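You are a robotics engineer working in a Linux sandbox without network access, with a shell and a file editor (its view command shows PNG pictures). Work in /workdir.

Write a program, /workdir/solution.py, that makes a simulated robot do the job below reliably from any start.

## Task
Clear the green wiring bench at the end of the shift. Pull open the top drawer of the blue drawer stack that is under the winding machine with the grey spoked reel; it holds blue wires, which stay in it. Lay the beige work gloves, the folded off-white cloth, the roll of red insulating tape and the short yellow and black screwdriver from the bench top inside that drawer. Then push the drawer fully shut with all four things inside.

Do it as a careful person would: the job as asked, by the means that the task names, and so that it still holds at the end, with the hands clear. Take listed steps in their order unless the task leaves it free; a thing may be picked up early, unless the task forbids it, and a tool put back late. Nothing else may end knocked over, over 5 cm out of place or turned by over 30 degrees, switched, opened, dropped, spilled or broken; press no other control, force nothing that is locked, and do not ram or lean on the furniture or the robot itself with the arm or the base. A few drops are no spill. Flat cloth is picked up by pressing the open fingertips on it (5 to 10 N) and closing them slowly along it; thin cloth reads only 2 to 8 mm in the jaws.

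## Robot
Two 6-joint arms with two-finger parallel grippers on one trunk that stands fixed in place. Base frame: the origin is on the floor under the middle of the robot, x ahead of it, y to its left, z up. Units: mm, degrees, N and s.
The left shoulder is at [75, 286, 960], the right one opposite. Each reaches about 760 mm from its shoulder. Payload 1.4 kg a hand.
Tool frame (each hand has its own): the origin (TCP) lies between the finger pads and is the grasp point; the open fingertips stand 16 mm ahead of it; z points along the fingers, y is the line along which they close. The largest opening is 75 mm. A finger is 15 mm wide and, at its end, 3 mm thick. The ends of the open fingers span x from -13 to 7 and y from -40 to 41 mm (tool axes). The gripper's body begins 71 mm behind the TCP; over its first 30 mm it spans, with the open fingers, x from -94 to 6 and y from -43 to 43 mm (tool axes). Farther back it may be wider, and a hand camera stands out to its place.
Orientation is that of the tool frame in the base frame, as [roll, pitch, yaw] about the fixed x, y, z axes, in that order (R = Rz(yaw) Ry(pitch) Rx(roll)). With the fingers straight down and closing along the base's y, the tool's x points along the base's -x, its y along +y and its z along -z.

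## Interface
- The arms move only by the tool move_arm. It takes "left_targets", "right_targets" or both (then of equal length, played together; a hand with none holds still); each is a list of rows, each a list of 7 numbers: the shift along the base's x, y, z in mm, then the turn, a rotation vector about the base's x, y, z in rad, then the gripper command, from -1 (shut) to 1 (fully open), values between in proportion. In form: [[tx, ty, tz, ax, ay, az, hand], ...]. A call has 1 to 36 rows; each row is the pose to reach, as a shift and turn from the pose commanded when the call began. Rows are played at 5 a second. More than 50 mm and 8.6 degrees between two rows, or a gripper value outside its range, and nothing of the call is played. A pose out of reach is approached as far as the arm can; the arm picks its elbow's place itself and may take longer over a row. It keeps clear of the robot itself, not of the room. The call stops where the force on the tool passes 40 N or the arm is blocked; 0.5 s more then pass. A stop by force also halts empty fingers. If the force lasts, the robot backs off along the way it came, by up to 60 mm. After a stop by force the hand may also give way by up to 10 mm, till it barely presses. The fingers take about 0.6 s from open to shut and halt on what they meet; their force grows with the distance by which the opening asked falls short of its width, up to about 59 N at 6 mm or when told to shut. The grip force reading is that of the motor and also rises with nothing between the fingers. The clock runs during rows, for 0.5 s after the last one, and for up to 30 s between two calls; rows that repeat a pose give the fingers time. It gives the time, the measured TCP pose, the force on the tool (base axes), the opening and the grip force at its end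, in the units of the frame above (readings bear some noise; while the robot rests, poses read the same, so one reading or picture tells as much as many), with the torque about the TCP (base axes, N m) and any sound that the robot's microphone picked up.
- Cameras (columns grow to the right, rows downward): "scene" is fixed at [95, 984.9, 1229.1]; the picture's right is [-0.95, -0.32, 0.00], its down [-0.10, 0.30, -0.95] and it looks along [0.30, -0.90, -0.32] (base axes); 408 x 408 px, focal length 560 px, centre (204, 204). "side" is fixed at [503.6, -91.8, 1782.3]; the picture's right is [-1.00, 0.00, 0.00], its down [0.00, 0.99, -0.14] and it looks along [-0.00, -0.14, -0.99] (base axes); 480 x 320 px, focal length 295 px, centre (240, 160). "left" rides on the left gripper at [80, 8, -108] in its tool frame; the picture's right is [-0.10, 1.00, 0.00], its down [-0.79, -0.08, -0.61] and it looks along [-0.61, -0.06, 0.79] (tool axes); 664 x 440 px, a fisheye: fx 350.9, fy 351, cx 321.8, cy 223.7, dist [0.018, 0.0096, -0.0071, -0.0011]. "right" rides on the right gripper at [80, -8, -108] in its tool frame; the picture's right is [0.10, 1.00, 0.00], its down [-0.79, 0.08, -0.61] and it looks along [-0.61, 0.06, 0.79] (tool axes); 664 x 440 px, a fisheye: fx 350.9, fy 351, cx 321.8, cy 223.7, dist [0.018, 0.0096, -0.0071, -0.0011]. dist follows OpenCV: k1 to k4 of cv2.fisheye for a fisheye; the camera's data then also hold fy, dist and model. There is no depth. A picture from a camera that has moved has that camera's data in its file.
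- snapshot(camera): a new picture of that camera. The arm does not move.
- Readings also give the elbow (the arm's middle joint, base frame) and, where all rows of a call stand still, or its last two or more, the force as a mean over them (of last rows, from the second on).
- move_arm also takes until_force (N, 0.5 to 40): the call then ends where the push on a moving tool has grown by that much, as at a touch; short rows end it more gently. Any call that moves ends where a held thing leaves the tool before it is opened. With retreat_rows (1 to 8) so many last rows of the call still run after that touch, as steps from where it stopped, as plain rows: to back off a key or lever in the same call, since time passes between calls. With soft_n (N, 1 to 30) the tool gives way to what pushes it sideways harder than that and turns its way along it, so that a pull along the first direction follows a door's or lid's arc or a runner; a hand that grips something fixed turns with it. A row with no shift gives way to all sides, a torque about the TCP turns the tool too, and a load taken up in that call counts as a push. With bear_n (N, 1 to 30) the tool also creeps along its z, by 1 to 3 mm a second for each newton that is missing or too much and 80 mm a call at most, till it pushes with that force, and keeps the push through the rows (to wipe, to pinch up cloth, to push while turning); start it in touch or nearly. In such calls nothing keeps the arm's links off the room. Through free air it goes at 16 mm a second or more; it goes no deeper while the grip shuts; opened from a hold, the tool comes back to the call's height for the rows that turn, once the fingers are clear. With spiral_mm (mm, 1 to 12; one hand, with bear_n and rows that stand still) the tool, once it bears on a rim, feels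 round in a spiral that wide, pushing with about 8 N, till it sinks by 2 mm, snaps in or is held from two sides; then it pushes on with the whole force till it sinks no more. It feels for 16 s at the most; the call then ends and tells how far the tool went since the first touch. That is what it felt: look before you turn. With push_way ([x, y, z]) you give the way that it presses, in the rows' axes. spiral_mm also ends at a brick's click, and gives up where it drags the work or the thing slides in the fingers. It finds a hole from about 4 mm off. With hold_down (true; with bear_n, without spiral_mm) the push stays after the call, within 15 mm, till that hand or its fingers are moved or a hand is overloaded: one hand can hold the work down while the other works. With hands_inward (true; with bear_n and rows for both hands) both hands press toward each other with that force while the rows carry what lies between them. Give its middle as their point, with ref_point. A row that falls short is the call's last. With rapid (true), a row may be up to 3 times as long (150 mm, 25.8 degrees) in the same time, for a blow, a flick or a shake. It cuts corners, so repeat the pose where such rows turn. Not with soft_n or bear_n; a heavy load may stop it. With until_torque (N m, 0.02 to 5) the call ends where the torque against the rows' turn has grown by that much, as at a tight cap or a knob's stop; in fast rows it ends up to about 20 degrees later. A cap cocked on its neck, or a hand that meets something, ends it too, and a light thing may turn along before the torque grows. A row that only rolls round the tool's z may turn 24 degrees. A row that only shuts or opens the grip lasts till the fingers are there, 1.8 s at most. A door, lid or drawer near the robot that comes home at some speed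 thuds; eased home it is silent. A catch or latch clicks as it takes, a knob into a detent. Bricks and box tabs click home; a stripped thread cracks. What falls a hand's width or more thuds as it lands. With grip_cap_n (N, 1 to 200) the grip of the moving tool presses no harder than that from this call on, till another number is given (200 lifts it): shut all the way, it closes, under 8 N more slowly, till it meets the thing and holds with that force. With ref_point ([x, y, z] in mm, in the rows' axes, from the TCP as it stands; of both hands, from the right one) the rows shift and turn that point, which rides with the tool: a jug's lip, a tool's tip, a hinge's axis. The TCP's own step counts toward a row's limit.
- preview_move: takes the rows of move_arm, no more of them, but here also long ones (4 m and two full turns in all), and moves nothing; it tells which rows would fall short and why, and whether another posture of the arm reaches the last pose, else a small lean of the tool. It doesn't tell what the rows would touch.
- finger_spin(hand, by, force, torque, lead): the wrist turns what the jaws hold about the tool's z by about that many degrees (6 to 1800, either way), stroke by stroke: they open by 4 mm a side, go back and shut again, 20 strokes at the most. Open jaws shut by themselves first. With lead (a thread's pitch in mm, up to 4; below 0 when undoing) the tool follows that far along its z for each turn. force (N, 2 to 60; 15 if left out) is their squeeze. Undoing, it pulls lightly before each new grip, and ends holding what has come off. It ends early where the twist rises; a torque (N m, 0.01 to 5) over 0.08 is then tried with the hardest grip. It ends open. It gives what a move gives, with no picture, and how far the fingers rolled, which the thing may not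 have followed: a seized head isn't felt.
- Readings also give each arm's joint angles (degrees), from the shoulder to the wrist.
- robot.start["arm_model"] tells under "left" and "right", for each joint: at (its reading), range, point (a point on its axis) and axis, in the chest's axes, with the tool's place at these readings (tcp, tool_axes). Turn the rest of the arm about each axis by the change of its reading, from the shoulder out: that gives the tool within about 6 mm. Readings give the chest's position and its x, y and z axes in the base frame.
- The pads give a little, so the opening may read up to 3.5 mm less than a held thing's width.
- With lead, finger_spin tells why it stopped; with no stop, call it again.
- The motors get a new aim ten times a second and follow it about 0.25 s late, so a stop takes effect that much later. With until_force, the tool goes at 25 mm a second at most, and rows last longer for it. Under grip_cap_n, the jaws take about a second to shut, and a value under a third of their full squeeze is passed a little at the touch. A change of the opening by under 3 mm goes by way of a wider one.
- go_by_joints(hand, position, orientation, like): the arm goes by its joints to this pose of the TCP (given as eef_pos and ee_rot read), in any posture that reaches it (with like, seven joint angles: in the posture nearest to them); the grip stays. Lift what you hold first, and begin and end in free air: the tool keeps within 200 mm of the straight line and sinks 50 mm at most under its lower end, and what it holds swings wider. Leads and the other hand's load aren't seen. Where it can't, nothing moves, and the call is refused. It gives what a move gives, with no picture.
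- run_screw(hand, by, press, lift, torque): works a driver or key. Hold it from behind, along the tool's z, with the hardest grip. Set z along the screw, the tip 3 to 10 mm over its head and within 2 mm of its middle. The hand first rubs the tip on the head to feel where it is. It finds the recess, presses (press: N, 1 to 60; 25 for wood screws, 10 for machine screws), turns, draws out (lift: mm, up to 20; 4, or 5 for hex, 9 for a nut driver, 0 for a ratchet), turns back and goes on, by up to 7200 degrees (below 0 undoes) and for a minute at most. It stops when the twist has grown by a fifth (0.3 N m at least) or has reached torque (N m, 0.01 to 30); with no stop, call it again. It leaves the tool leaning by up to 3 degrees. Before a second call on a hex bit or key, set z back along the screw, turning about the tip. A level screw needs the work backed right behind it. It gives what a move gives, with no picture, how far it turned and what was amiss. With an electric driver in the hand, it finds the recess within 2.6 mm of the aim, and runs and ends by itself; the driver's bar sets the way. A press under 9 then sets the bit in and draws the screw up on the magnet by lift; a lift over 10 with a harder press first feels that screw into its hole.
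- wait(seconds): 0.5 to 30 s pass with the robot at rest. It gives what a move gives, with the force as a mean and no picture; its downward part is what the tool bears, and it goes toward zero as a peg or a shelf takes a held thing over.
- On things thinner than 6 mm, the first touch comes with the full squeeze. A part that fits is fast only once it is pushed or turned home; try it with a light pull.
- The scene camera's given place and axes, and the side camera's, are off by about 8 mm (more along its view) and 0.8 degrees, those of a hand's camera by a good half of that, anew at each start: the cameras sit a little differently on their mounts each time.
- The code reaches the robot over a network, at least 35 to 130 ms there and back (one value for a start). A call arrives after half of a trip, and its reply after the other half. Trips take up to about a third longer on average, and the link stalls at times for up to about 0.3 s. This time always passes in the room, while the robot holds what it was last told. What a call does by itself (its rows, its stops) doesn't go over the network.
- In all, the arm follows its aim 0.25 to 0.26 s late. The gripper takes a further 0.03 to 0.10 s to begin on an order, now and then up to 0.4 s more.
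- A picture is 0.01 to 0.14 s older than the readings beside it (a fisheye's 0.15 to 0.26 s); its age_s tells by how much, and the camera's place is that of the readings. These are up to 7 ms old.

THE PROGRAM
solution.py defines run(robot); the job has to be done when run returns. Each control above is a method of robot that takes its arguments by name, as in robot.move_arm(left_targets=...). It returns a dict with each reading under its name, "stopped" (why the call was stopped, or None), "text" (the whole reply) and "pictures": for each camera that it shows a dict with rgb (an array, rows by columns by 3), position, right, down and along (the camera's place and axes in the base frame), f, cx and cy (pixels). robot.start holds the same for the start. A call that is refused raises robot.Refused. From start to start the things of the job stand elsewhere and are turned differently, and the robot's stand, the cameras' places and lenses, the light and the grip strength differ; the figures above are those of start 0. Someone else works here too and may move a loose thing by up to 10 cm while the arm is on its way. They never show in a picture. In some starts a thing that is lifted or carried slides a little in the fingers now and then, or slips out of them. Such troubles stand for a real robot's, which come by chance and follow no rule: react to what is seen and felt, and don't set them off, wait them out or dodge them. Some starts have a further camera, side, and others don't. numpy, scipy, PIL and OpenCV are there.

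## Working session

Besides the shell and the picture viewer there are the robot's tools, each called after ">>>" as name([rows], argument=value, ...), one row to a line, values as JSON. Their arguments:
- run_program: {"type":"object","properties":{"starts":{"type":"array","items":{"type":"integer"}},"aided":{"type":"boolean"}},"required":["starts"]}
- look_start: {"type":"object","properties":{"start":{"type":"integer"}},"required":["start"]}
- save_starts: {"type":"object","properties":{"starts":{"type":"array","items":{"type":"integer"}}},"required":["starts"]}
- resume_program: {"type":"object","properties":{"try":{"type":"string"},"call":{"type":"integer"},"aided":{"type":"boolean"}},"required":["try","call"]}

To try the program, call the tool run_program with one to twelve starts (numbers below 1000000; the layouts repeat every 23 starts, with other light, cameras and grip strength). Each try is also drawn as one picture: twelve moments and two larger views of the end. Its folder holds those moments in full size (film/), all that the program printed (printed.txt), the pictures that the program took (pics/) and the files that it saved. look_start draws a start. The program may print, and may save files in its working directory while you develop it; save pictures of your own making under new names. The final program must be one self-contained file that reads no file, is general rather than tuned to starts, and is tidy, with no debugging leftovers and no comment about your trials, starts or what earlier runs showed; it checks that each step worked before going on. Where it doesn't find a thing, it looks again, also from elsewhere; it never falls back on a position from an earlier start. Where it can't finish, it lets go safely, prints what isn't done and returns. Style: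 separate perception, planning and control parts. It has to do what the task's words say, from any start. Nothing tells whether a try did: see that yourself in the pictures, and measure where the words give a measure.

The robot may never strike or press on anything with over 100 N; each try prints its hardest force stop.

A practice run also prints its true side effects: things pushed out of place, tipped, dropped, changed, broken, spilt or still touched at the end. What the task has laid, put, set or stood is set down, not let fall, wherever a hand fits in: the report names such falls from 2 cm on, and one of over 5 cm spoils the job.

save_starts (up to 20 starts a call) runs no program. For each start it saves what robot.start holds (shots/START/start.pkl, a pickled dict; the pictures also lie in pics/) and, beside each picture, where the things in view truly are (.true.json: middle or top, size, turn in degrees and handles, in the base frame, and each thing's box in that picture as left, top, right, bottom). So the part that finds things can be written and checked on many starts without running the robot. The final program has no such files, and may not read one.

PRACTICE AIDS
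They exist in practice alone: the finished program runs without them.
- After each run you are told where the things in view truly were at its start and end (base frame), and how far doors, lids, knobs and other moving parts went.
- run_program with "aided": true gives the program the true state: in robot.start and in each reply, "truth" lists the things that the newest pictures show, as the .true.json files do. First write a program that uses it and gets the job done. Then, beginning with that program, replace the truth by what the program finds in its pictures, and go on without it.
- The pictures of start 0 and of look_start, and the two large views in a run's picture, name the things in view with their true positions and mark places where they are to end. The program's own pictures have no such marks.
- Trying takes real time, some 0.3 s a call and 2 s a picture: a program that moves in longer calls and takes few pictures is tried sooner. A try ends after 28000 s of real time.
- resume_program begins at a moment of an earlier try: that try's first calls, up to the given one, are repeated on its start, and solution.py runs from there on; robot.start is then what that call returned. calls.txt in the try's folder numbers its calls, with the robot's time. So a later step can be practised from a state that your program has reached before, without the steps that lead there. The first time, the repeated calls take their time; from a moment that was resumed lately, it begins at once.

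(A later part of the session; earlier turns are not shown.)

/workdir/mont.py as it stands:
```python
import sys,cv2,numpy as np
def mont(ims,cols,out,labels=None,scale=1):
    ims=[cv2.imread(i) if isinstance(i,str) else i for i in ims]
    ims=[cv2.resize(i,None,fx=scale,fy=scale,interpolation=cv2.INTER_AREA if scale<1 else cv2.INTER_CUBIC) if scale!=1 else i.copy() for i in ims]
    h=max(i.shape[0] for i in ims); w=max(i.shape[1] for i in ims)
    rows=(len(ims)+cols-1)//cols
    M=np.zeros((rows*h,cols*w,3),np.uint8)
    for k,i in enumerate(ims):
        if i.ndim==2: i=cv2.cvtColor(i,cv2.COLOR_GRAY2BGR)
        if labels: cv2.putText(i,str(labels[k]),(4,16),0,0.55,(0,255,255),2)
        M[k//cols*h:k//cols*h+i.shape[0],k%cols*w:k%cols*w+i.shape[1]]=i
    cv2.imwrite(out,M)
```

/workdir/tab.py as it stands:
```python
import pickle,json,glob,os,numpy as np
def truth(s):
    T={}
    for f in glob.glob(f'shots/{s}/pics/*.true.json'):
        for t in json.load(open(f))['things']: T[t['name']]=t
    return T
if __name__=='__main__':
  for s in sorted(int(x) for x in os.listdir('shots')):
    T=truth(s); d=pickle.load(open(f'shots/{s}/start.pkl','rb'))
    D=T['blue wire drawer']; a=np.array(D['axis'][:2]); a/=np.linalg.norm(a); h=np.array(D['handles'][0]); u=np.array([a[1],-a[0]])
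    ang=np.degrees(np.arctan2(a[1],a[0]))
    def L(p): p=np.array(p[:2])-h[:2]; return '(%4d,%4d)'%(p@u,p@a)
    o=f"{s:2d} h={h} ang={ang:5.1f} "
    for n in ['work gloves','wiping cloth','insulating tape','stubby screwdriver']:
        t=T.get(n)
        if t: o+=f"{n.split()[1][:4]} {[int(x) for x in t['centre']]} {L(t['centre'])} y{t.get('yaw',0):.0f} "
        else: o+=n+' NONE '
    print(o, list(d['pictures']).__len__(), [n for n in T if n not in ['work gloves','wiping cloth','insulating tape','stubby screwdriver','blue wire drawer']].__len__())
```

```bash
cd /workdir; cat src/b1_picture.py src/b2_bench.py
```

```text
# =============================================================================
# Perception: pictures, and fitting known edges to them
# =============================================================================

def ramp(value, zero, one):
    return np.clip((value - zero) / (one - zero), 0, 1)


def sample(image, pixels):
    """Values of an image at pixels (column, row) of any array shape; nan outside it."""
    flat = np.nan_to_num(pixels.reshape(-1, 2), nan=-9.0)
    return ndimage.map_coordinates(image, flat.T[::-1], order=1, cval=np.nan).reshape(pixels.shape[:-1])


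def hues(rgb):
    """Brightness, and the logarithms of red and of blue against green."""
    rgb = cv2.GaussianBlur(np.asarray(rgb, np.float32), (0, 0), 0.8) + 4
    return rgb[..., 1], np.log(rgb[..., 0] / rgb[..., 1]), np.log(rgb[..., 2] / rgb[..., 1])


def given_pose(data):
    axes = Rotation.from_matrix(np.array([data["right"], data["down"], data["along"]], float).T)
    return Pose(np.array(data["position"], float), axes.as_matrix())


class Camera:
    """A camera's lens, and its colour cast as the greys of its first picture show it."""

    def __init__(self, data):
        self.focal = np.array([data["f"], data.get("fy", data["f"])])
        self.middle = np.array([data["cx"], data["cy"]]) - 0.5
        self.bend = np.r_[np.array(data["dist"])[::-1], 1.0] if "dist" in data else None
        light, red, blue = hues(data["rgb"])
        self.cast = np.array([0.0, -0.05])
        for reach in (0.16, 0.1, 0.07):
            grey = (np.hypot(red - self.cast[0], blue - self.cast[1]) < reach) & (light > 60) & (light < 235)
            if grey.sum() > 500:
                self.cast = np.array([np.median(red[grey]), np.median(blue[grey])])

    def pixels(self, seen):
        """Pixels of points in the camera's frame; nan for those behind the lens."""
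        if self.bend is None:
            plane = seen[..., :2] / np.where(seen[..., 2:] > 1, seen[..., 2:], np.nan)
        else:
            radius = np.linalg.norm(seen[..., :2], axis=-1, keepdims=True) + 1e-9
            angle = np.arctan2(radius, seen[..., 2:])
            angle = np.where(angle < 1.5, angle, np.nan)
            plane = seen[..., :2] / radius * angle * np.polyval(self.bend, angle ** 2)
        return plane * self.focal + self.middle

    def colour_maps(self, rgb):
        """How much each pixel looks like each material."""
        light, red, blue = hues(rgb)
        red, blue = red - self.cast[0], blue - self.cast[1]
        warmth = red - blue
        green = ramp(red, -0.12, -0.28) * ramp(blue, 0.02, -0.10)
        shade = light / np.median(light[green > 0.8] if np.sum(green > 0.8) > 500 else light)
        plain = ramp(red, -0.14, -0.05) * ramp(blue, 0.08, 0.04) * ramp(warmth, 0.30, 0.20)
        beige = ramp(warmth, 0.15, 0.23) * ramp(warmth, 0.52, 0.44) * ramp(red, -0.02, 0.04) * ramp(blue, -0.07, -0.11)
        white = plain * ramp(shade, 0.75, 1.0)
        return {
            "green": green, "grey": plain, "white": white, "beige": beige, "pale": np.maximum(white, beige),
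            "blue": ramp(red, -0.20, -0.45) * ramp(blue, 0.08, 0.18),
            "wood": ramp(warmth, 0.18, 0.44) * ramp(red, -0.05, 0.05) * ramp(red, 0.55, 0.40),
            "red": ramp(red, 0.20, 0.40) * ramp(blue, -0.32, -0.20),
            "yellow": ramp(-blue - 1.7 * red, 0.06, 0.22) * ramp(red, -0.12, -0.02) * ramp(blue, -0.28, -0.42),
            "cream": plain * ramp(warmth, 0.035, 0.075) * ramp(warmth, 0.22, 0.16) * ramp(shade, 0.6, 0.8),
            "dark": -1.5 * np.log(light),
        }


class Picture:
    """A picture as colour maps, with the camera's pose.

    That is off from the given one by an error: a turn about a pivot and a shift,
    which are expected to be as large as spread tells. align() finds the error.
    """

    def __init__(self, camera, rgb, given, pivot, spread):
        self.camera, self.given, self.pivot = camera, given, pivot
        self.spread = np.repeat(spread, 3)
        self.error = np.zeros(6)
        self.maps = camera.colour_maps(rgb)

    @property
    def pose(self):
        return self.placed(self.error)

    def placed(self, error):
        swing = turn(error[:3])
        return Pose(self.pivot + swing @ (self.given.p - self.pivot) + error[3:], swing @ self.given.R)

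    def project(self, points):
        return self.camera.pixels(self.pose.into(points))

    def look_up(self, material, points):
        return sample(self.maps[material], self.project(points))

    def blank_out(self, bodies):
        """Forget what the picture shows where some convex bodies are."""
        mask = np.zeros(self.maps["dark"].shape, np.uint8)
        for body in bodies:
            pixels = self.project(trace(silhouette(body, self.pose.p)))
            cv2.fillPoly(mask, [pixels[np.isfinite(pixels[:, 0])].astype(np.int32)], 1)
        mask = cv2.dilate(mask, np.ones((9, 9), np.uint8)) > 0
        for image in self.maps.values():
            image[mask] = np.nan


def box_corners(box):
    return np.array(list(itertools.product(box[:2], box[2:4], box[4:])), float)


def rings(centres, radii, axis):
    """Points round an axis; their hull is a cylinder or the like."""
    circle = heading(degrees(0, 350, 10)) @ tool_axes(axis, np.array([0.3, 0.5, 0.7])).T
    return (np.asarray(centres, float)[:, None] + np.reshape(radii, (-1, 1, 1)) * circle).reshape(-1, 3)


def silhouette(body, eye):
    """The closed outline of the hull of some points as seen from eye, clockwise."""
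    way = np.clip(eye, body.min(0), body.max(0)) - eye
    seen = (body - eye) @ tool_axes(way if way.any() else body.mean(0) - eye, np.array([0.3, 0.5, 0.7]))
    hull = cv2.convexHull((seen[:, :2] / seen[:, 2:]).astype(np.float32), returnPoints=False).ravel()
    return body[np.r_[hull, hull[0]]]


def trace(line, lead=0.0, step=2.0):
    """Evenly spaced points along a line of straight pieces."""
    lengths = np.r_[0, np.cumsum(np.linalg.norm(np.diff(line, axis=0), axis=1))]
    marks = np.arange(0.3, lengths[-1] - 0.2, step) + lead
    return np.stack([np.interp(marks, lengths, column) for column in line.T], -1)


def hidden(points, eye, boxes):
    """Whether one of some boxes stands between the eye and each point."""
    rays = np.where(np.abs(points - eye) < 1e-6, 1e-6, points - eye)
    covered = np.zeros(points.shape[:-1], bool)
    for box in boxes:
        low, high = (np.array(box[0::2]) + 2.5 - eye) / rays, (np.array(box[1::2]) - 2.5 - eye) / rays
        covered |= np.minimum(low, high).max(-1).clip(0) < np.maximum(low, high).min(-1).clip(None, 1)
    return covered


@dataclass
class Border:
    """A line that has a material on its right as it is seen (or, with a sign of -1, on its left)."""
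    line: np.ndarray
    material: str
    sign: int = 1
    loose: bool = False


class Edges:
    """Points on the borders that a picture should show.

    Where they show depends on a state: a level move (x, y, turn about a pivot)
    of the loose borders, followed by the picture's error.
    """

    def __init__(self, picture, borders, solids, pivot):
        self.picture, self.pivot = picture, pivot
        points, ahead = (np.vstack([trace(border.line, lead) for border in borders]) for lead in (0.0, 0.1))
        owners = np.repeat(np.arange(len(borders)), [len(trace(border.line)) for border in borders])
        pixels = picture.project(points)
        keep = np.flatnonzero(np.all(np.abs(pixels - picture.camera.middle) < picture.camera.middle + 30, 1))
        keep = keep[np.unique(np.c_[owners[keep], pixels[keep] // 6], axis=0, return_index=True)[1]]
        keep = keep[~hidden(points[keep], picture.pose.p, solids)]
        self.points, self.ahead, self.owners = points[keep], ahead[keep], owners[keep]
        self.materials, self.signs, self.loose = (np.array([getattr(border, field) for border in borders])[self.owners]
                                                  for field in ("material", "sign", "loose"))

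    def pixels(self, points, state):
        moved = level_pose(self.pivot + [*state[:2], 0], state[2]).out(points - self.pivot)
        seen = self.picture.placed(state[3:]).into(np.where(self.loose[:, None], moved, points))
        return self.picture.camera.pixels(seen)

    def measure(self, state, reach):
        """How the points move across their borders with the state, and how much
        like its border the picture looks at each whole offset from each point."""
        pixels = self.pixels(self.points, state)
        normals = unit(self.pixels(self.ahead, state) - pixels) @ [[0, -1], [1, 0]]
        steps = np.array([0.5, 0.5, 1e-3, 1e-3, 1e-3, 1e-3, 0.5, 0.5, 0.5])
        moved = np.array([self.pixels(self.points, state + step) for step in np.diag(steps)])
        jacobian = np.nan_to_num(np.sum((moved - pixels) * normals, -1).T / steps)
        spots = pixels[:, None] + np.arange(-reach - 3, reach + 4)[:, None] * normals[:, None]
        profiles = np.zeros(spots.shape[:2])
        for material in set(self.materials):
            mine = self.materials == material
            profiles[mine] = sample(self.picture.maps[material], spots[mine]) * self.signs[mine, None]
        responses = ndimage.correlate1d(profiles, [0.25, 0.35, 0.4, 0, -0.4, -0.35, -0.25], axis=1)[:, 3:-3]
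        return jacobian, np.nan_to_num(responses).clip(0, 1)

    def search(self, spread, reach=80):
        """The state that fits best among many likely ones, drawn ever closer round the best so far."""
        jacobian, responses = self.measure(np.zeros(9), reach)
        rng, best = np.random.default_rng(0), np.zeros((1, 9))
        for count, width, blur, keep in ((5000, 1.1, 7, 25), (120, 0.35, 4, 12), (150, 0.15, 2.5, 1)):
            tries = (best[:, None] + width * rng.normal(size=(len(best), count, 9))).reshape(-1, 9) * (spread > 0)
            offsets = np.clip(np.rint(tries * spread @ jacobian.T).astype(int) + reach, 0, 2 * reach)
            blurred = ndimage.gaussian_filter1d(responses, blur, axis=1, mode="constant")
            votes = blurred[np.arange(len(jacobian)), offsets].sum(1) * np.exp(-0.012 * np.sum(tries ** 2, 1))
            best = tries[np.argsort(-votes)[:keep]]
        return best[0] * spread

    def misses(self, state, reach):
        """The Jacobian, how far each border lies from its point in pixels, and how far to trust that."""
        jacobian, responses = self.measure(state, reach)
        offsets = np.arange(-reach, reach + 1)
        peaks = np.argmax(responses * np.exp(-0.5 * (offsets / reach) ** 2), 1)
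        near = responses ** 2 * (np.abs(offsets - offsets[peaks, None]) <= 2)
        misses = near @ offsets / (near.sum(1) + 1e-9)
        strong = (responses[np.arange(len(peaks)), peaks] > 0.35) & (np.abs(offsets[peaks]) < reach)
        return jacobian, misses, strong / (1 + (2 * misses / reach) ** 2)


def align(pictures, model, solids=(), freedom=(0, 0, 0), pivot=np.zeros(3)):
    """Fit the borders that model(eye) gives to some pictures, and set the pictures' errors.

    The loose borders may move by about as much as freedom tells. Returns their move
    (x, y, turn) and how many points fit on the fixed borders and on the loose ones.
    """
    views = [Edges(picture, model(picture.pose.p), solids, pivot) for picture in pictures]
    spread = np.concatenate([freedom, *(picture.spread for picture in pictures)])
    columns = [np.r_[0:3, 3 + 6 * i:9 + 6 * i] for i in range(len(views))]
    states = [np.r_[0, 0, 0, view.picture.error] if view.picture.error.any() else view.search(spread[mine])
              for view, mine in zip(views, columns)]
    for reach in (14, 10, 7, 5, 4, 4):
        normal, pull, fits = np.eye(len(spread)), np.zeros(len(spread)), np.zeros(2, int)
        for view, mine, state in zip(views, columns, states):
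            jacobian, misses, trust = view.misses(state, reach)
            rows = jacobian * spread[mine] * trust[:, None] / EDGE_NOISE
            normal[np.ix_(mine, mine)] += rows.T @ rows
            pull[mine] += rows.T @ ((misses + jacobian @ state) * trust / EDGE_NOISE)
            fits += np.bincount(view.loose[trust > 0.6], minlength=2)
        solution = np.linalg.solve(normal, pull) * spread
        states = [solution[mine] for mine in columns]
    for picture, state in zip(pictures, states):
        picture.error = state[3:]
    return states[0][:3], fits


# =============================================================================
# Perception: the gripper and the bench
# =============================================================================

def finger_line(side, opening):
    """The outline of a finger in the tool frame, clockwise as the hand's camera sees it."""
    return (FINGER * [1, side, 1] + [0, side * opening / 2, 0])[::side]


def gripper_bodies(opening):
    half = opening / 2 + 27
    return [finger_line(-1, opening), finger_line(1, opening), box_corners((-94, 8, -half, half, -101, -58))]


def find_mount(camera, data, tool, opening):
    """The pose of a hand's camera in the tool frame, from where it shows the fingers."""
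    given = tool.inverse() @ given_pose(data)
    picture = Picture(camera, data["rgb"], given, given.p, MOUNT_SPREAD)
    _, fits = align([picture], lambda eye: [Border(finger_line(side, opening), "dark") for side in (-1, 1)])
    return picture.pose, fits[0]


def bench_solids(drawn):
    reels = [(x - radius, x + radius, back, front, z - radius, z + radius) for x, z, radius, back, front in REELS]
    return FURNITURE[:2] + MACHINES + reels + [moved_box(box, drawn * OUT) for box in DRAWER]


def bench_bodies(drawn):
    """Convex parts of the bench: points, a material, whether that is their own (1)
    or the one round them (-1), and whether they belong to the top drawer."""
    bar = rings(np.outer([-1, 1], BAR[0] * ALONG), BAR[1], ALONG)
    bodies = [(box_corners(MAT), "green", 1, False), (box_corners(BOARD), "wood", 1, False),
              (box_corners(MACHINES[0]), "green", -1, False), (box_corners(MACHINES[1]), "green", -1, False),
              (rings([FLANGE[:3]], FLANGE[3], OUT), "wood", 1, False), (box_corners(STACK), "blue", 1, False),
              (box_corners(DRAWER[0]) + drawn * OUT, "blue", 1, True),
              (box_corners(LABELS[0]) + drawn * OUT, "blue", -1, True), (bar + [0, drawn, HANDLE], "blue", -1, True)]
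    for drop in np.arange(3) * HANDLES[1]:
        bodies += [(box_corners(LABELS[1]) - drop * UP, "blue", -1, False),
                   (bar + (HANDLES[0] - drop) * UP, "blue", -1, False)]
    return bodies


def borders_of(bodies):
    """The model of some convex bodies that align() takes."""
    return lambda eye: [Border(silhouette(points, eye), *rest) for points, *rest in bodies]


def guess_bench(pictures):
    """The bench's pose in the pictures' frame to a few centimetres, by trying all against patches of colour."""
    def patch(xs, ys, zs, material, sign):
        return np.array(list(itertools.product(xs, ys, zs)), float), material, sign

    along = np.arange(-800, 250, 100)
    patches = [patch(along, [-50, -110], [800], "green", 1), patch(along, [10, 50], [800], "green", -1),
               patch([-300, -200, -100, 0, 100, 190, -620, -720], [-225], [820], "green", -1),
               patch([-400, -470, -540], [-190, -420], [800], "green", 1),
               patch([-190, -120, 120, 190], [-38], [700, 600, 500], "blue", 1),
               patch([-270, -350, -450], [-38], [700, 600, 500], "blue", -1),
               patch([-290, -228, -166], [-252], [940, 1000, 1060], "wood", 1)]
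    weights = [1.0 if picture.camera.bend is None else 0.5 for picture in pictures]
    maps = [{name: cv2.GaussianBlur(np.nan_to_num(picture.maps[name]), (0, 0), 2 / weight ** 2)
             for name in ("green", "blue", "wood")} for picture, weight in zip(pictures, weights)]

    def scores(places):
        total = np.zeros(len(places))
        cos, sin = np.cos(places[:, 2:]), np.sin(places[:, 2:])
        for points, material, sign in patches:
            x, y, z = points.T
            world = np.stack([places[:, :1] + cos * x - sin * y, places[:, 1:2] + sin * x + cos * y, z + 0 * cos], -1)
            for picture, colours, weight in zip(pictures, maps, weights):
                total += sign * weight * np.nansum(sample(colours[material], picture.project(world)), 1)
        return total

    places = np.stack(grid(np.arange(100, 900, 50), np.arange(-700, 701, 50), degrees(-20, 200, 7.5)), -1)
    in_front = np.sin(places[:, 2]) * places[:, 0] - np.cos(places[:, 2]) * places[:, 1]
    places = places[(in_front > 200) & (np.hypot(places[:, 0], places[:, 1]) < 950)]
    around = np.stack(grid(*[(-1, 0, 1)] * 3), -1) * [50, 50, 0.13]
    for keep, scale in ((40, 0.5), (10, 0.25), (4, 0.12), (1, 0.0)):
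        places = places[np.argsort(-scores(places))[:keep]]
        places = np.unique((places[:, None] + scale * around).reshape(-1, 3), axis=0)
    return level_pose([*places[0, :2], 0], places[0, 2])
```

```bash
cd /workdir; cat src/b3_things.py; cat dv.py; cat t16.py
```

```text
# =============================================================================
# Perception: the loose things
# =============================================================================

@dataclass
class Shape:
    """How a thing looks that lies on level ground, with its origin on the ground under its middle.

    Each part is a material, whether it is there (1) or not (-1), and points with their normals.
    The first part's material is the one that gives the thing away.
    """
    corners: np.ndarray
    height: float
    symmetry: float         # the least turn that leaves it alike
    parts: list


def polygon(*corners):
    """A closed level line through some corners, anticlockwise."""
    return np.array([(x, y, 0) for x, y in corners + corners[:1]], float)


def rim(line, step):
    """Points along a closed level line, and its outward normals."""
    points = trace(line, 0.0, step)
    return points, np.cross(unit(trace(line, 0.1, step) - points), UP)


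def slab(line, height, step):
    """Points and normals on the top and the sides of an upright prism."""
    low, high = line.min(0), line.max(0)
    spots = np.stack(grid(*(np.linspace(a + 3, b - 3, int((b - a) / step) + 1) for a, b in zip(low[:2], high[:2]))), -1)
    spots = spots[[cv2.pointPolygonTest(line[:, :2].astype(np.float32), tuple(spot), False) > 0 for spot in spots]]
    points, normals = rim(line, step)
    return (np.vstack([np.c_[spots, np.full(len(spots), height)], points - 2 * normals + height / 2 * UP]),
            np.vstack([np.tile(UP, (len(spots), 1)), normals + 0.2 * UP]))


def surroundings(line, height, step, gap):
    """Points just outside an upright prism: on the ground if seen from their side, else level with its top."""
    points, normals = rim(line, step)
    points = points + gap * normals
    return np.vstack([points, points + height * UP]), np.vstack([normals, -normals]) + 0.3 * UP


def turned_part(*profile):
    """Points and normals on a body of revolution that lies along x; the profile gives x, radius and slope."""
    x, radius, slope = (np.repeat(column, 9)[:, None] for column in np.array(profile, float).T)
    radial = np.tile(heading(degrees(-30, 210, 30))[:, [2, 0, 1]], (len(profile), 1))
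    return x * ALONG + radius * radial + 16.5 * UP, unit(radial - slope * ALONG)


def tape_shape():
    circle = heading(degrees(0, 360, 20))
    up = np.tile(UP, (len(circle), 1))
    red = (np.vstack([22 * circle + 19 * UP, 29 * circle + 19 * UP, 31 * circle + 3 * UP, 31 * circle + 11 * UP]),
           np.vstack([up, up, circle, circle]))
    return Shape(31 * circle[:-1], 19, 0, [("red", 1, *red), ("red", -1, *surroundings(31 * circle, 19, 10, 3))])


def screwdriver_shape():
    """Its origin is under the middle of the handle."""
    line = polygon((-25, -17), (27, -17), (70, -3), (70, 3), (27, 17), (-25, 17))
    butt = turned_part((-24, 6, 4), (-21, 12, 1.2), (-17, 16, 0.5))
    collar = turned_part((20, 13, 0), (24, 13, 0), (27, 9, -5))
    grip = turned_part((-11, 17, 0), (-3, 17, 0), (5, 16.5, -0.1), (13, 14.5, -0.3))
    shaft = np.arange(34, 68, 3)[:, None] * ALONG + 15 * UP
    return Shape(line[:-1], 33, 2 * np.pi, [("yellow", 1, *np.hstack([butt, collar])), ("grey", 1, *grip),
                                            ("grey", 1, shaft, np.tile(UP, (len(shaft), 1))),
                                            ("green", 1, *surroundings(line, 25, 8, 5))])


def gloves_shape():
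    """The fingers point along x; the upper glove's thumb is on the side of y."""
    hand = polygon((-54, -63), (95, -63), (119, 8), (108, 50), (58, 52), (52, 70), (30, 72), (-10, 54), (-48, 54))
    cuff = polygon((-133, -70), (-56, -63), (-50, 54), (-127, 68))
    line = polygon((-133, -80), (95, -63), (119, 8), (108, 50), (45, 73), (-127, 71))
    return Shape(line[:-1], 26, 2 * np.pi, [("beige", 1, *slab(hand, 19, 14)), ("white", 1, *slab(cuff, 15, 20)),
                                            ("beige", -1, *surroundings(hand, 19, 12, 5))])


def cloth_shape(length, width):
    line = polygon((-1, -1), (1, -1), (1, 1), (-1, 1)) * [length / 2, width / 2, 0]
    return Shape(line[:-1], 14, np.pi / 2 if length == width else np.pi,
                 [("white", 1, *slab(line, 6, 12)), ("pale", -1, *surroundings(line, 8, 12, 5))])


SHAPES = {"gloves": [gloves_shape()], "tape": [tape_shape()], "screwdriver": [screwdriver_shape()],
          "cloth": [cloth_shape(*size) for size in ((130, 130), (130, 80), (90, 90), (190, 130), (255, 130))]}


def top_view(picture, material, area, height, solids):
    """A grid of points on a level area, and where the picture shows a material on them."""
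    x, y = np.meshgrid(np.arange(*area[:2], GRID), np.arange(*area[2:4], GRID))
    points = np.stack([x, y, np.full_like(x, height)], -1)
    shown = picture.look_up(material, points) > 0.5
    shown &= unit(picture.pose.p - points)[..., 2] > 0.33
    shown[shown] = ~hidden(points[shown], picture.pose.p, solids)
    return points, shown


def likeness(picture, shape, places, solids=()):
    """For each place (x, y, turn) and each part of a shape that lies there on the bench:
    how much of it the picture shows, and how much of it looks right."""
    axes = turn(places[:, 2:] * UP)
    origins = np.c_[places[:, :2], np.full(len(places), TOP)][:, None]
    shown, right = [], []
    for material, sign, points, normals in shape.parts:
        points = points @ np.swapaxes(axes, 1, 2) + origins
        weights = ((unit(picture.pose.p - origins) @ axes)[:, 0] @ normals.T).clip(1e-6)
        values = picture.look_up(material, points)
        weights *= (np.isfinite(values) & ~hidden(points, picture.pose.p, solids)) / weights.sum(1, keepdims=True)
        shown.append(weights.sum(1))
        right.append(np.nansum(weights * (values if sign > 0 else 1 - values), 1))
    return np.array(shown).T, np.array(right).T


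def settle_shape(picture, shape, spot):
    """The place near a spot where a shape fits the picture best."""
    size = np.linalg.norm(shape.corners, axis=1).max()
    offsets = np.linspace(-0.6, 0.6, 9) * size
    places = np.stack(grid(spot[0] + offsets, spot[1] + offsets, np.arange(0, shape.symmetry + 0.01, 0.3)), -1)
    around = np.stack(grid(*[(-1, 0, 1)] * 3), -1) * [0.15 * size, 0.15 * size, 0.3 * (shape.symmetry > 0)]
    for keep, scale in ((6, 0.5), (4, 0.3), (2, 0.2), (1, 0.12), (1, 0.07), (1, 0.04), (1, 0)):
        shown, right = likeness(picture, shape, places)
        places = places[np.argsort(np.sum(0.5 * shown - right, 1))[:keep]]
        places = np.unique((places[:, None] + scale * around).reshape(-1, 3), axis=0)
    return places[0]


def find_thing(picture, name, solids):
    """A thing as the picture shows it on the bench, or None."""
    best, best_score = None, 0.0
    for shape in SHAPES[name]:
        points, mask = top_view(picture, shape.parts[0][0], WORK_AREA, TOP + shape.height / 2, solids)
        size = np.linalg.norm(shape.corners, axis=1).max()
        mask &= (points[..., 1] < EDGE - 5) | (name != "cloth")
        density = ndimage.gaussian_filter(mask.astype(float), size / 3 / GRID)
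        peaks = (density == ndimage.maximum_filter(density, int(size / GRID))) & (density > LEAST_DENSITY[name])
        for spot in points[peaks][np.argsort(-density[peaks])][:3]:
            place = settle_shape(picture, shape, spot)
            shown, right = (values[0] for values in likeness(picture, shape, place[None], solids))
            matches = (right + 0.01) / (shown + 0.02)
            score = (matches.mean() + matches[0]) / 2
            DBG.append((name, place, shown, right / (shown + 1e-6), density[peaks].max()))
            if shown.mean() > 0.45 and shown[0] > 0.3 and place[1] < EDGE and score > max(best_score, 0.7):
                best, best_score = Thing(level_pose([*place[:2], TOP], place[2]), shape.corners, shape.height), score
        if best_score > 0.85:
            break
    return best
DBG = []
GRID = 4.0
WORK_AREA = (-900, 250, -600, 20)
LEAST_DENSITY = {"gloves": 0.1, "cloth": 0.25, "tape": 0.15, "screwdriver": 0.008}

import glob,os
for f in ['a_head','a2_model','b0_thing','b1_picture','b2_bench','b3_things','b4_eyes','c_plan','c2_moves','d_control']:
    if os.path.exists(f'/workdir/src/{f}.py'): exec(compile(open(f'/workdir/src/{f}.py').read(),f,'exec'))
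import pickle,time,json
from tab import truth
from mont import mont
np.set_printoptions(precision=1,suppress=True,linewidth=180)
def load(s): return pickle.load(open(f'/workdir/shots/{s}/start.pkl','rb'))
def tb(D):
    a=unit(D['axis']); h=np.array(D['handles'][0])-a*D['now']; h[2]=0
    return Pose(h,np.array([[a[1],-a[0],0],a,UP]).T)
def tbench(s): return tb(truth(s%23)['blue wire drawer'])
def benerr(b,t): return np.r_[t.into(b.p)[:2],np.degrees(wrap(bearing(b.R[:,0])-bearing(t.R[:,0])))]
def rec(run): return pickle.load(open(glob.glob(f'/workdir/runs/{run:03d}_*')[0]+'/rec.pkl','rb'))
def draw(picture,rgb,model,solids=(),move=(0,0,0),pivot=np.zeros(3),gamma=0.7):
    im=np.clip((rgb[...,::-1]/255)**gamma*255,0,255).astype(np.uint8)
    v=Edges(picture,model(picture.pose.p),solids,pivot); st=np.r_[move,picture.error]
    J,m,t=v.misses(st,4)
    for q,w in zip(v.pixels(v.points,st),t):
        if np.isfinite(q).all(): cv2.circle(im,tuple(np.rint(q).astype(int)),1,(0,255,255) if w>0.6 else (0,0,255),-1)
    return im
class Rig:
    """cameras of a start"""
    def __init__(s,n):
        s.d=d=load(n); s.cam={k:Camera(p) for k,p in d['pictures'].items()}
        s.mount={h:find_mount(s.cam[h],d['pictures'][h],read_tool(d,h),75)[0] for h in('left','right')}
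        T=truth(n); s.T=T; s.base=tb((T if 'blue wire drawer' in T else truth(n%23))['blue wire drawer']).inverse()
    def pic(s,name,data=None,read=None,base=None):
        data=data or s.d['pictures'][name]; read=read or s.d; base=base or s.base
        if name in s.mount:
            t=base@read_tool(read,name)
            p=Picture(s.cam[name],data['rgb'],s.mount[name],np.zeros(3),HAND_SPREAD); p.blank_out(gripper_bodies(read[name+'_opening']))
            p.given=t@s.mount[name]; p.pivot=t.p; p.tool=t
        else:
            g=base@given_pose(data); p=Picture(s.cam[name],data['rgb'],g,g.p,FIXED_SPREAD)
        p.rgb=data['rgb']; p.name=name
        return p
def true_drawn(R):
    last=0
    for r in R:
        for t in r['truth'] or []:
            if 'drawer' in t['name'] and 'now' in t: last=t['now']
        r['drawn']=last
    return R
from dv import *
import dv,sys
def tplace(t,B,n):
    c=B.out(t['centre'])
    if n=='screwdriver': ax=unit((c-B.out(t['handles'][0]))*[1,1,0]); return np.r_[(c-22*ax)[:2],bearing(ax)]
    if n=='cloth': o=B.out(t['corners']); return np.r_[c[:2],bearing(o[1]-o[0])]
    return np.r_[c[:2],bearing(B.R@heading(np.radians(t['yaw']))) if n=='gloves' else 0]
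def test(p,T,B,drawn,tag,verbose=False):
    f=align([p],borders_of(bench_bodies(drawn)),bench_solids(drawn))[1]; sol=bench_solids(drawn)+[r for r in []]
    out=f'{tag} {f.sum():3d} '; t0=time.time(); extra=''
    for n in ('gloves','cloth','tape','screwdriver'):
        dv.DBG.clear(); th=find_thing(p,n,sol); t=T.get(n); on=t and B.out(t['centre'])[2]>790
        if th:
            e=np.r_[th.middle[:2],bearing(th.axis)]-(tplace(t,B,n) if t else 0); per=SHAPES[n][0].symmetry or 1e-9; e[2]=np.degrees((e[2]+per/2)%per-per/2)
            out+=' %s(%3.0f %3.0f %3.0f)%s'%(n[:2],*e,'' if on else '!!')
            bad=np.hypot(*e[:2])>10 or not on
        else:
            out+=' %s %-12s'%(n[:2],'-' if on else ''); bad=on and likeness(p,SHAPES[n][0],tplace(t,B,n)[None],sol)[0].mean()>.55
        if bad or verbose:
            for d in dv.DBG[:3]: extra+='\n      %s %s %s %s %.2f'%(d[0],d[1],d[2].round(2).tolist(),d[3].round(2).tolist(),d[4])
            if on: s,r=likeness(p,SHAPES[n][0],tplace(t,B,n)[None],sol); extra+='\n      true %s %s %s'%(tplace(t,B,n),s[0].round(2).tolist(),(r/(s+1e-6))[0].round(2).tolist())
    print(out,'%.1fs'%(time.time()-t0),extra,flush=True)
sh=lambda T:{t['name'].split()[-1]:t for t in T if 'centre' in t}
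if __name__=='__main__':
  if sys.argv[1]=='s':
    for s in eval(sys.argv[2]):
        g=Rig(s)
        for n in('left','right'): test(g.pic(n),sh(g.T.values()),g.base,0,f'{s:2d}{n[0]}')
  else:
    g=Rig(int(sys.argv[2])); T=sh(g.T.values())
    for i,r in enumerate(true_drawn(rec(int(sys.argv[1])))):
        T.update(sh(r['truth']))
        if r['cam'] in g.mount: test(g.pic(r['cam'],r['pic'],r['read']),T,g.base,r['drawn'],f"{i:2d}{r['tag'][:4]}")
```

```bash
cd /workdir; cat src/c_plan.py src/c2_moves.py
```

```text
# =============================================================================
# Planning: the arms and the room
# =============================================================================

class Arm:
    """Closed-form kinematics of one arm in the bench frame, for many postures at once.

    A posture holds: the heading of the arm's plane, the slope of the upper arm,
    the bends of elbow and wrist, the wrist's swing out of the plane, the roll.
    """

    def __init__(self, start, side, base):
        model = start["arm_model"][side]
        chest = base @ Pose(np.array(start["chest position"]), np.array(start["chest axes"]).T)
        moving = [i for i, axis in enumerate(model["axis"]) if np.any(axis)]
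        points = chest.out(np.array(model["point"])[moving])
        axes = unit(np.array(model["axis"])[moving] @ chest.R.T)
        tool = chest @ Pose(np.array(model["tcp"]), np.array(model["tool_axes"]).T)
        centre = points[5] + axes[5] * ((points[4] - points[5]) @ axes[5])
        self.ahead = bearing(base.R[:, 0])
        self.foot = np.array([*points[0][:2], points[1][2]])
        self.offset = np.linalg.norm(points[1] - self.foot)
        self.links = np.linalg.norm(np.diff([*points[1:4], centre], axis=0), axis=1)
        self.centre = tool.into(centre)
        now = self.posture(tool)
        frames = self.frames(now)
        own_axes = [UP, -frames["across"], frames["across"], frames["across"], frames["swing"], tool.R[:, 2]]
        signs = np.sign(np.sum(axes * own_axes, axis=1))
        play = np.array(model["range"])[moving] - np.array(model["at"])[moving, None]
        self.limits = np.sort(now[:, None] + np.radians(play) * signs[:, None], axis=1)

    def frames(self, q):
        """Joint points and tool pose of postures q."""
        q = np.asarray(q, float)
        out = heading(q[..., 0] + self.ahead)
        across = np.cross(UP, out)
        slopes = q[..., 1:2] - np.cumsum(np.concatenate([0 * q[..., :1], q[..., 2:4]], -1), -1)
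        ways = np.cos(slopes)[..., None] * out[..., None, :] + np.sin(slopes)[..., None] * UP
        shoulder = self.foot + self.offset * out
        chain = shoulder[..., None, :] + np.cumsum(ways * self.links[:, None], -2)
        swing = np.cross(ways[..., 2, :], across)
        z = np.cos(q[..., 4:5]) * ways[..., 2, :] + np.sin(q[..., 4:5]) * across
        x = -np.cos(q[..., 5:]) * swing - np.sin(q[..., 5:]) * np.cross(z, swing)
        R = np.stack([x, np.cross(z, x), z], -1)
        return dict(shoulder=shoulder, elbow=chain[..., 0, :], wrist=chain[..., 1, :], centre=chain[..., 2, :],
                    across=across, swing=swing, p=chain[..., 2, :] - R @ self.centre, R=R)

    def pose(self, q):
        frames = self.frames(q)
        return Pose(frames["p"], frames["R"])

    def postures(self, p, R):
        """Postures for tool poses, and the spare reach (below 0: too far)."""
        centre = p + R @ self.centre - self.foot
        out = heading(bearing(centre))
        across = np.cross(UP, out)
        x, z = np.broadcast_to(R[..., 0], centre.shape), np.broadcast_to(R[..., 2], centre.shape)
        sideways = np.clip(np.sum(z * across, -1), -1, 1)
        way = unit(z - sideways[..., None] * across)
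        wrist = centre - self.links[2] * way - self.offset * out
        r, h = np.sum(wrist * out, -1), wrist[..., 2]
        upper, fore = self.links[:2]
        bend = np.arccos(np.clip((r * r + h * h - upper ** 2 - fore ** 2) / (2 * upper * fore), -1, 1))
        slope = np.arctan2(h, r) + np.arctan2(fore * np.sin(bend), upper + fore * np.cos(bend))
        pitch = wrap(slope - bend - np.arctan2(way[..., 2], np.sum(way * out, -1)))
        swing = np.cross(way, across)
        roll = np.arctan2(-np.sum(x * np.cross(z, swing), -1), -np.sum(x * swing, -1))
        q = np.stack([wrap(bearing(centre) - self.ahead), slope, bend, pitch, np.arcsin(sideways), roll], -1)
        return q, upper + fore - np.hypot(r, h)

    def posture(self, pose):
        return self.postures(pose.p, pose.R)[0]

    def joint_room(self, q):
        """The least angle to a joint's end; the straight elbow does not count as one."""
        room = np.minimum(q - self.limits[:, 0], self.limits[:, 1] - q)
        room[..., 2] = self.limits[2, 1] - q[..., 2]
        return room.min(-1)

    def distance(self, points):
        """Level distance from the arm's first axis."""
        return np.linalg.norm((points - self.foot)[..., :2], axis=-1)

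    def balls(self, q, opening=FULL_OPENING, load=NO_LOAD):
        """Balls (x, y, z, radius) that cover the arm, what hangs in the hand, and the hand."""
        f = self.frames(q)
        rise = np.cross(unit(f["wrist"] - f["elbow"]), f["across"])
        parts = [(f["shoulder"] + k * (f["elbow"] - f["shoulder"]), 48) for k in (0.5, 0.75, 1)]
        parts += [(f["elbow"] + k * (f["wrist"] - f["elbow"]) + 45 * (1 - k) ** 0.5 * rise, 42)
                  for k in (0.15, 0.4, 0.6, 0.8, 1)]
        parts += [(f["centre"], 42), (f["centre"] + 40 * f["swing"], 38)]
        parts += [(f["p"] + ball[:3], ball[3]) for ball in load]
        parts += [(f["p"] + f["R"] @ ball[:3], ball[3]) for ball in hand_balls(opening)]
        return np.stack([np.concatenate([c, np.full_like(c[..., :1], r)], -1) for c, r in parts], -2)


def hand_balls(opening):
    """Balls in the tool frame that cover gripper and camera; the six of the fingers' ends come last."""
    body = [(x, y, -84, 14) for x in (-82, -44, -6) for y in (-31, 0, 31)]
    body += [(-44, 0, -120, 38), (88, 0, -116, 22), (50, 0, -118, 12), (15, 0, -120, 12)]
    finger = [(-70, 12, -68, 11), (-40, 14, -60, 14), (-8, 14, -60, 14), (-22, 9, -38, 12),
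              (-4, 9, -32, 10), (-4, 5, -10, 8), (-2, 2, 12, 4)]
    return np.array(body + [(x, side * (opening / 2 + y), z, r) for x, y, z, r in finger for side in (-1, 1)], float)


def signed_distance(beyond):
    return np.linalg.norm(np.maximum(beyond, 0), axis=-1) + np.minimum(beyond.max(-1), 0)


def box_distance(points, box):
    return signed_distance(np.maximum(np.array(box[0::2]) - points, points - np.array(box[1::2])))


def reel_distance(points, reel):
    x, z, radius, back, front = reel
    return signed_distance(np.stack([np.hypot(points[..., 0] - x, points[..., 2] - z) - radius,
                                     np.maximum(back - points[..., 1], points[..., 1] - front)], -1))


@dataclass
class Room:
    """What an arm has to keep clear of."""
    base: Pose                  # the robot's base frame
    drawn: float                # how far the drawer is out; may be one value for each posture
    things: list                # boxes round the loose things
    other_arm: np.ndarray       # balls

    def gaps(self, balls):
        """For each ball, the gap to the nearest obstacle."""
        points = balls[..., :3]
        in_drawer = points - np.asarray(self.drawn)[..., None, None] * OUT
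        in_base = self.base.into(points)
        gaps = [box_distance(points, box) for box in FURNITURE + MACHINES + self.things]
        gaps += [reel_distance(points, reel) for reel in REELS]
        gaps += [box_distance(in_drawer, box) for box in DRAWER]
        gaps += [box_distance(in_base, box) for box in TRUNK]
        gaps += [np.linalg.norm(points - ball[:3], axis=-1) - ball[3] for ball in self.other_arm]
        return np.min(gaps, 0) - balls[..., 3]

    def clearance(self, arm, q, opening, load=NO_LOAD, tips_back=np.zeros(3)):
        """For each posture, the least gap to the room and from the hand to its own upper arm.

        Fingers that are meant to touch are judged as if they stood tips_back away.
        """
        balls = arm.balls(q, opening, load)
        balls[..., -6:, :3] += tips_back
        upper, hand = balls[..., :3, None, :], balls[..., None, 10:, :]
        own = np.linalg.norm(upper[..., :3] - hand[..., :3], axis=-1) - upper[..., 3] - hand[..., 3]
        gaps = self.gaps(balls)
        gaps[..., -6:] *= 2             # the fingertips' place is known best
        gaps[..., :10] -= 5             # that of the arm's links least
        return np.minimum(gaps.min(-1), own.min((-1, -2)) + 15)


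def travel(a, b):
    return np.linalg.norm((b - a) * JOINT_WEIGHTS, axis=-1)


def between(a, b, step=15.0):
    return np.linspace(a, b, int(travel(a, b) / step) + 2)


def find_route(room, arm, start, goal, opening, load, margin=35.0):
    """Postures that lead from start to goal through free air, or None."""
    ends = np.array([start, goal])
    end_gaps = room.clearance(arm, ends, opening, load)

    def free(q):
        near_ends = end_gaps - 3 + 0.1 * travel(q[:, None], ends)
        return room.clearance(arm, q, opening, load) >= np.minimum(margin, near_ends.min(1))

    def linked(a, b):
        return free(between(a, b)).all()

    if linked(start, goal):
        return [start, goal]
    raised = [arm.posture(arm.pose(q).shifted(height * UP)) for height in (80, 160, 240) for q in ends]
    rng = np.random.default_rng(0)
    for spread in (50, 100, 200, 320):
        nodes = start + rng.random((240, 1)) * (goal - start)
        nodes = nodes + rng.normal(size=nodes.shape) * spread / JOINT_WEIGHTS * [1, 1, 1, 0.6, 0.25, 0.3]
        nodes = np.vstack([raised, nodes])
        nodes = nodes[(arm.joint_room(nodes) > 0.1) & (nodes[:, 2] > 0.35)]
        nodes = nodes[free(nodes)]
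        nodes = nodes[np.argsort(travel(start, nodes) + travel(nodes, goal))][:40]
        firsts, lasts = [], []
        for node in nodes:
            from_start, to_goal = linked(start, node), linked(node, goal)
            if from_start and to_goal:
                return [start, node, goal]
            firsts += [node] * int(from_start)
            lasts += [node] * int(to_goal)
        pairs = sorted(itertools.product(firsts, lasts),
                       key=lambda n: travel(start, n[0]) + travel(*n) + travel(n[1], goal))
        for first, last in pairs[:40]:
            if linked(first, last):
                return [start, first, last, goal]
    return find_route(room, arm, start, goal, opening, load, margin - 12) if margin > 20 else None


# =============================================================================
# Planning: the moves of the job
# =============================================================================

@dataclass
class Plan:
    """Key poses of the tool for one move."""
    poses: list
    cost: float


def shortfall(value, wanted):
    return np.maximum(1 - value / wanted, 0) ** 2


def cheapest(room, arm, points, axes, cost, opening, tips_back, load=NO_LOAD, least_gap=8.0):
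    """The best of many candidates that the arm can do, or None.

    points and axes hold a list of key poses; each has a value for every candidate.
    """
    p = np.stack([np.broadcast_to(point, (len(cost), 3)) for point in points], 1)
    R = np.stack([np.broadcast_to(one, (len(cost), 3, 3)) for one in axes], 1)
    q, spare = arm.postures(p, R)
    spare, joints = spare.min(1), arm.joint_room(q).min(1)
    cost = cost + 4 * shortfall(joints, 0.35) + 3 * shortfall(spare, 25)
    order = np.array([i for i in np.argsort(cost) if joints[i] > 0.05 and spare[i] > 1], int)
    best = None
    for first in range(0, len(order), 60):
        some = order[first:first + 60]
        if best and cost[some[0]] > best.cost:
            break
        gaps = room.clearance(arm, q[some], opening, load, tips_back).min(1)
        total = np.where(gaps >= least_gap, cost[some] + 8 * shortfall(gaps, 35), np.inf)
        if total.min() < (best.cost if best else np.inf):
            i = some[np.argmin(total)]
            best = Plan([Pose(*pose) for pose in zip(p[i], R[i])], total.min())
    return best


def sideways(swing, tilt, flip):
    """Orientations that point into the bench and close across a bar that runs along it."""
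    way = np.stack([np.sin(swing), -np.cos(swing) * np.cos(tilt), -np.cos(swing) * np.sin(tilt)], -1)
    return tool_axes(way, flip[:, None] * np.cross(way, ALONG))


def tips_over(point, axes, height):
    """TCP positions that put the fingers' ends over a point, their lowest corner at a height."""
    corner = 10 * np.abs(axes[..., 2, 0])
    return point * [1, 1, 0] + (height + corner)[..., None] * UP - axes @ TIP


def plan_drawer(room, arm, drawn):
    """Key poses at the handle: before it, on it from shut to drawn out, and before it again."""
    x, swing, tilt, more, flip = grid((-35, 0, 35), degrees(-45, 45, 15), degrees(10, 59, 7),
                                      degrees(0, 50, 10), (-1, 1))
    parts = np.array([0, 0, 0.25, 0.5, 0.75, 1, 1])
    axes = [sideways(swing, tilt + part * more, flip) for part in parts]
    points = [x[:, None] * ALONG + part * drawn * OUT + HANDLE * UP for part in parts]
    points[0] = points[0] - 55 * axes[0][..., 2]
    points[-1] = points[-1] - 40 * axes[-1][..., 2]
    cost = 1.5 * swing ** 2 + (x / 70) ** 2 + 3 * (tilt - 0.4) ** 2 + more ** 2
    return cheapest(replace(room, drawn=parts * drawn), arm, points, axes, cost, 20, 0 * UP)


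def handle_opening(pose):
    """The steeper the tool, the less room its inner finger has behind the handle."""
    return float(np.interp(-pose.R[2, 2], (0.7, 0.92), (56, 36)))


def plan_gloves(room, arm, now, gloves, grip):
    """Key poses that take the gloves by their overhang at grip and lay them at the drawer's back.

    They are: before the gloves, on them, lifted, carried along, carried out,
    hanging on the floor, laid down, drawn back from under them, and clear.
    """
    swing, tilt, flip, carry, steep, place = grid(degrees(-30, 30, 10), degrees(2, 11, 3), (-1, 1),
                                                  degrees(5, 45, 10), degrees(42, 58, 8), (25, 40))
    askew = wrap(2 * bearing(gloves.axis)) / 2
    level = sideways(swing, tilt, flip)
    carried, hanging = (sideways(swing - askew, slope, flip) for slope in (carry, steep))
    on = np.array([grip, EDGE + 18, TOP + 13])
    x = (place + (on - gloves.middle) @ heading(askew))[:, None] * ALONG
    high = -10 * OUT + (TOP + 40 + 140 * np.sin(carry + 0.55))[:, None] * UP
    y = np.clip(room.drawn - 270, 18, 50)
    down = x + [0, y + 30, 653]
    points = [on - 45 * level[..., 2], on, grip * ALONG + high, x + high, x + [0, 85, 900], x + [0, y, 750],
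              down, down + 20 * OUT - 10 * hanging[..., 2], down + 20 * OUT - 60 * hanging[..., 2] + 110 * UP]
    axes = [level, level, sideways(swing, (tilt + carry) / 2, flip), carried] + [hanging] * 5
    cost = 3 * swing ** 2 + 20 * (tilt - 0.09) ** 2 + carry ** 2 + 2 * (steep - 0.73) + (40 - place) / 50
    cost += travel(now, arm.postures(points[0], level)[0]) / 1000
    return cheapest(room, arm, points, axes, cost, 62, 14 * OUT)


def plan_grasp(room, arm, thing, across=None):
    """Key poses over and round a small thing; the fingers close along across, if that is given."""
    azimuths = degrees(0, 350, 10) if across is None else bearing(across) + np.array([-0.5, 0.5]) * np.pi
    azimuth, tilt = grid(azimuths, degrees(-35, 35, 5))
    axes = leaning(azimuth, tilt)
    on = tips_over(thing.middle + 7 * axes[..., 2], axes, TOP + 3)
    return cheapest(room, arm, [on + 90 * UP, on], [axes] * 2, 3 * tilt ** 2, FULL_OPENING, 10 * UP)


def plan_pinch(room, arm, cloth):
    """Key poses over and on an edge of the cloth, with the outer finger a little lower, and lifted."""
    side, along, tilt, flip = grid(range(4), (-25, -12, 0, 12, 25), degrees(-30, 30, 7.5), (-1, 1))
    first, second = cloth.outline[side.astype(int)], cloth.outline[side.astype(int) - 1]
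    edge = unit(second - first)
    outward = np.cross(UP, edge)
    outward *= np.sign(np.sum(outward * (first - cloth.middle), 1))[:, None]
    way = edge * np.sin(tilt)[:, None] - UP * np.cos(tilt)[:, None] - 0.09 * outward
    axes = tool_axes(way, flip[:, None] * outward)
    on = tips_over((first + second) / 2 + along[:, None] * edge - 11 * outward, axes, TOP + 3)
    cost = 4 * tilt ** 2 + (along / 35) ** 2 + 1.5 * (1 - outward[:, 1])
    return cheapest(room, arm, [on + 80 * UP, on], [axes] * 2, cost, FULL_OPENING, 10 * UP)


def plan_drag(room, arm, spots, penalties, height, shifts):
    """Key poses that press the shut fingers on one of some spots and draw it by one of some shifts."""
    spot, shift, aside, tilt, roll = grid(range(len(spots)), range(len(shifts)), degrees(-20, 20, 10),
                                          degrees(15, 60, 5), np.radians([-105, -90, -75, 0, 75, 90, 105]))
    spot, shift = spot.astype(int), shift.astype(int)
    axes = leaning(bearing(spots[spot] - arm.foot) + aside, tilt, roll)
    on = tips_over(spots[spot], axes, height)
    end = on + shifts[shift]
    cost = 3 * tilt ** 2 + penalties[spot] + np.linalg.norm(shifts[shift], axis=1) / 60
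    points = [on + 45 * UP - 45 * axes[..., 2], on + 25 * UP, on, end, end + 60 * UP]
    return cheapest(room, arm, points, [axes] * 5, cost, 0, 10 * UP, least_gap=4)


def crowding(spots, radius, boxes):
    """How much a disc at each spot would lie on some boxes."""
    flat = [(*box[:4], -1e3, 3e3) for box in boxes]
    return sum((np.clip(1 - box_distance(spots, box) / radius, 0, 1.5) for box in flat), np.zeros(len(spots)))


def plan_set_down(room, arm, grip, rest, radius, taken):
    """Key poses over and on a free spot of the drawer for a thing that was gripped at the pose grip.

    rest is how high the TCP stands when the thing lies on the floor.
    """
    x, y, spin = grid(np.arange(-135, 136, 15), np.arange(40, room.drawn - 110, 20), degrees(0, 345, 15))
    on = np.stack([x, y, rest + 0 * x], -1)
    axes = turn(spin[:, None] * UP) @ grip.R
    cost = 3 * crowding(on, radius, taken) + arm.distance(on) / 500
    return cheapest(room, arm, [on + (TOP + 70 - rest) * UP, on], [axes] * 2, cost, FULL_OPENING, 10 * UP)


def plan_spread(room, arm, grip, height, wires):
    """Key poses that lay the hanging cloth flat: high, its end on the ground, half way, and down."""
    x, y, angle, flip, lean, tilt = grid(np.arange(-110, 111, 20), np.arange(50, room.drawn - 130, 25),
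                                         degrees(0, 330, 30), (-1, 1), degrees(0, 45, 15), degrees(-30, 30, 15))
    middle, forward = np.stack([x, y, height + 0 * x], -1), heading(angle)
    way = -UP - forward * np.tan(lean)[:, None] + np.cross(UP, forward) * np.tan(tilt)[:, None]
    axes = tool_axes(way, flip[:, None] * forward)
    end = middle - forward * HANG / 2
    points = [middle + (TOP - 30 + HANG - height) * UP, end + HANG * UP,
              end + 0.6 * HANG * (forward + UP), end + 0.9 * HANG * forward + 25 * UP]
    cost = 2 * crowding(middle, 70, wires) + (lean - 0.26) ** 2 + arm.distance(middle) / 500
    cost += 5 * (axes[:, 2, 0] - grip.R[2, 0]) ** 2 + 0.5 * np.sin(2 * angle) ** 2
    return cheapest(room, arm, points, [axes] * 4, cost, 40, 10 * UP)


def plan_passage(room, arm, start, goal, point, opening, load):
    """A pose at a point that lies well on the way between two postures."""
    azimuth, tilt, roll = grid(degrees(0, 330, 30), degrees(0, 45, 15), degrees(0, 345, 15))
    axes = leaning(azimuth, tilt, roll)
    q = arm.postures(point, axes)[0]
    return cheapest(room, arm, [point], [axes], (travel(start, q) + travel(q, goal)) / 60, opening, 0 * UP, load)


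def plan_view(room, arm, now, point, opening):
    """A pose from which the hand's camera sees a point and what lies round it."""
    azimuth, tilt, roll, distance = grid(degrees(0, 345, 15), degrees(0, 60, 10), degrees(-90, 90, 30),
                                         (150, 190, 230))
    axes = leaning(azimuth, tilt, roll)
    sight = axes @ unit([-0.35, 0, 1])
    points = point - sight * (distance + 130)[:, None] - axes @ [80, 0, -108]
    cost = 4 * (1 + sight[:, 2]) + travel(now, arm.postures(points, axes)[0]) / 600 + (distance / 400)
    return cheapest(room, arm, [points], [axes], cost, opening, 0 * UP, least_gap=25)
```

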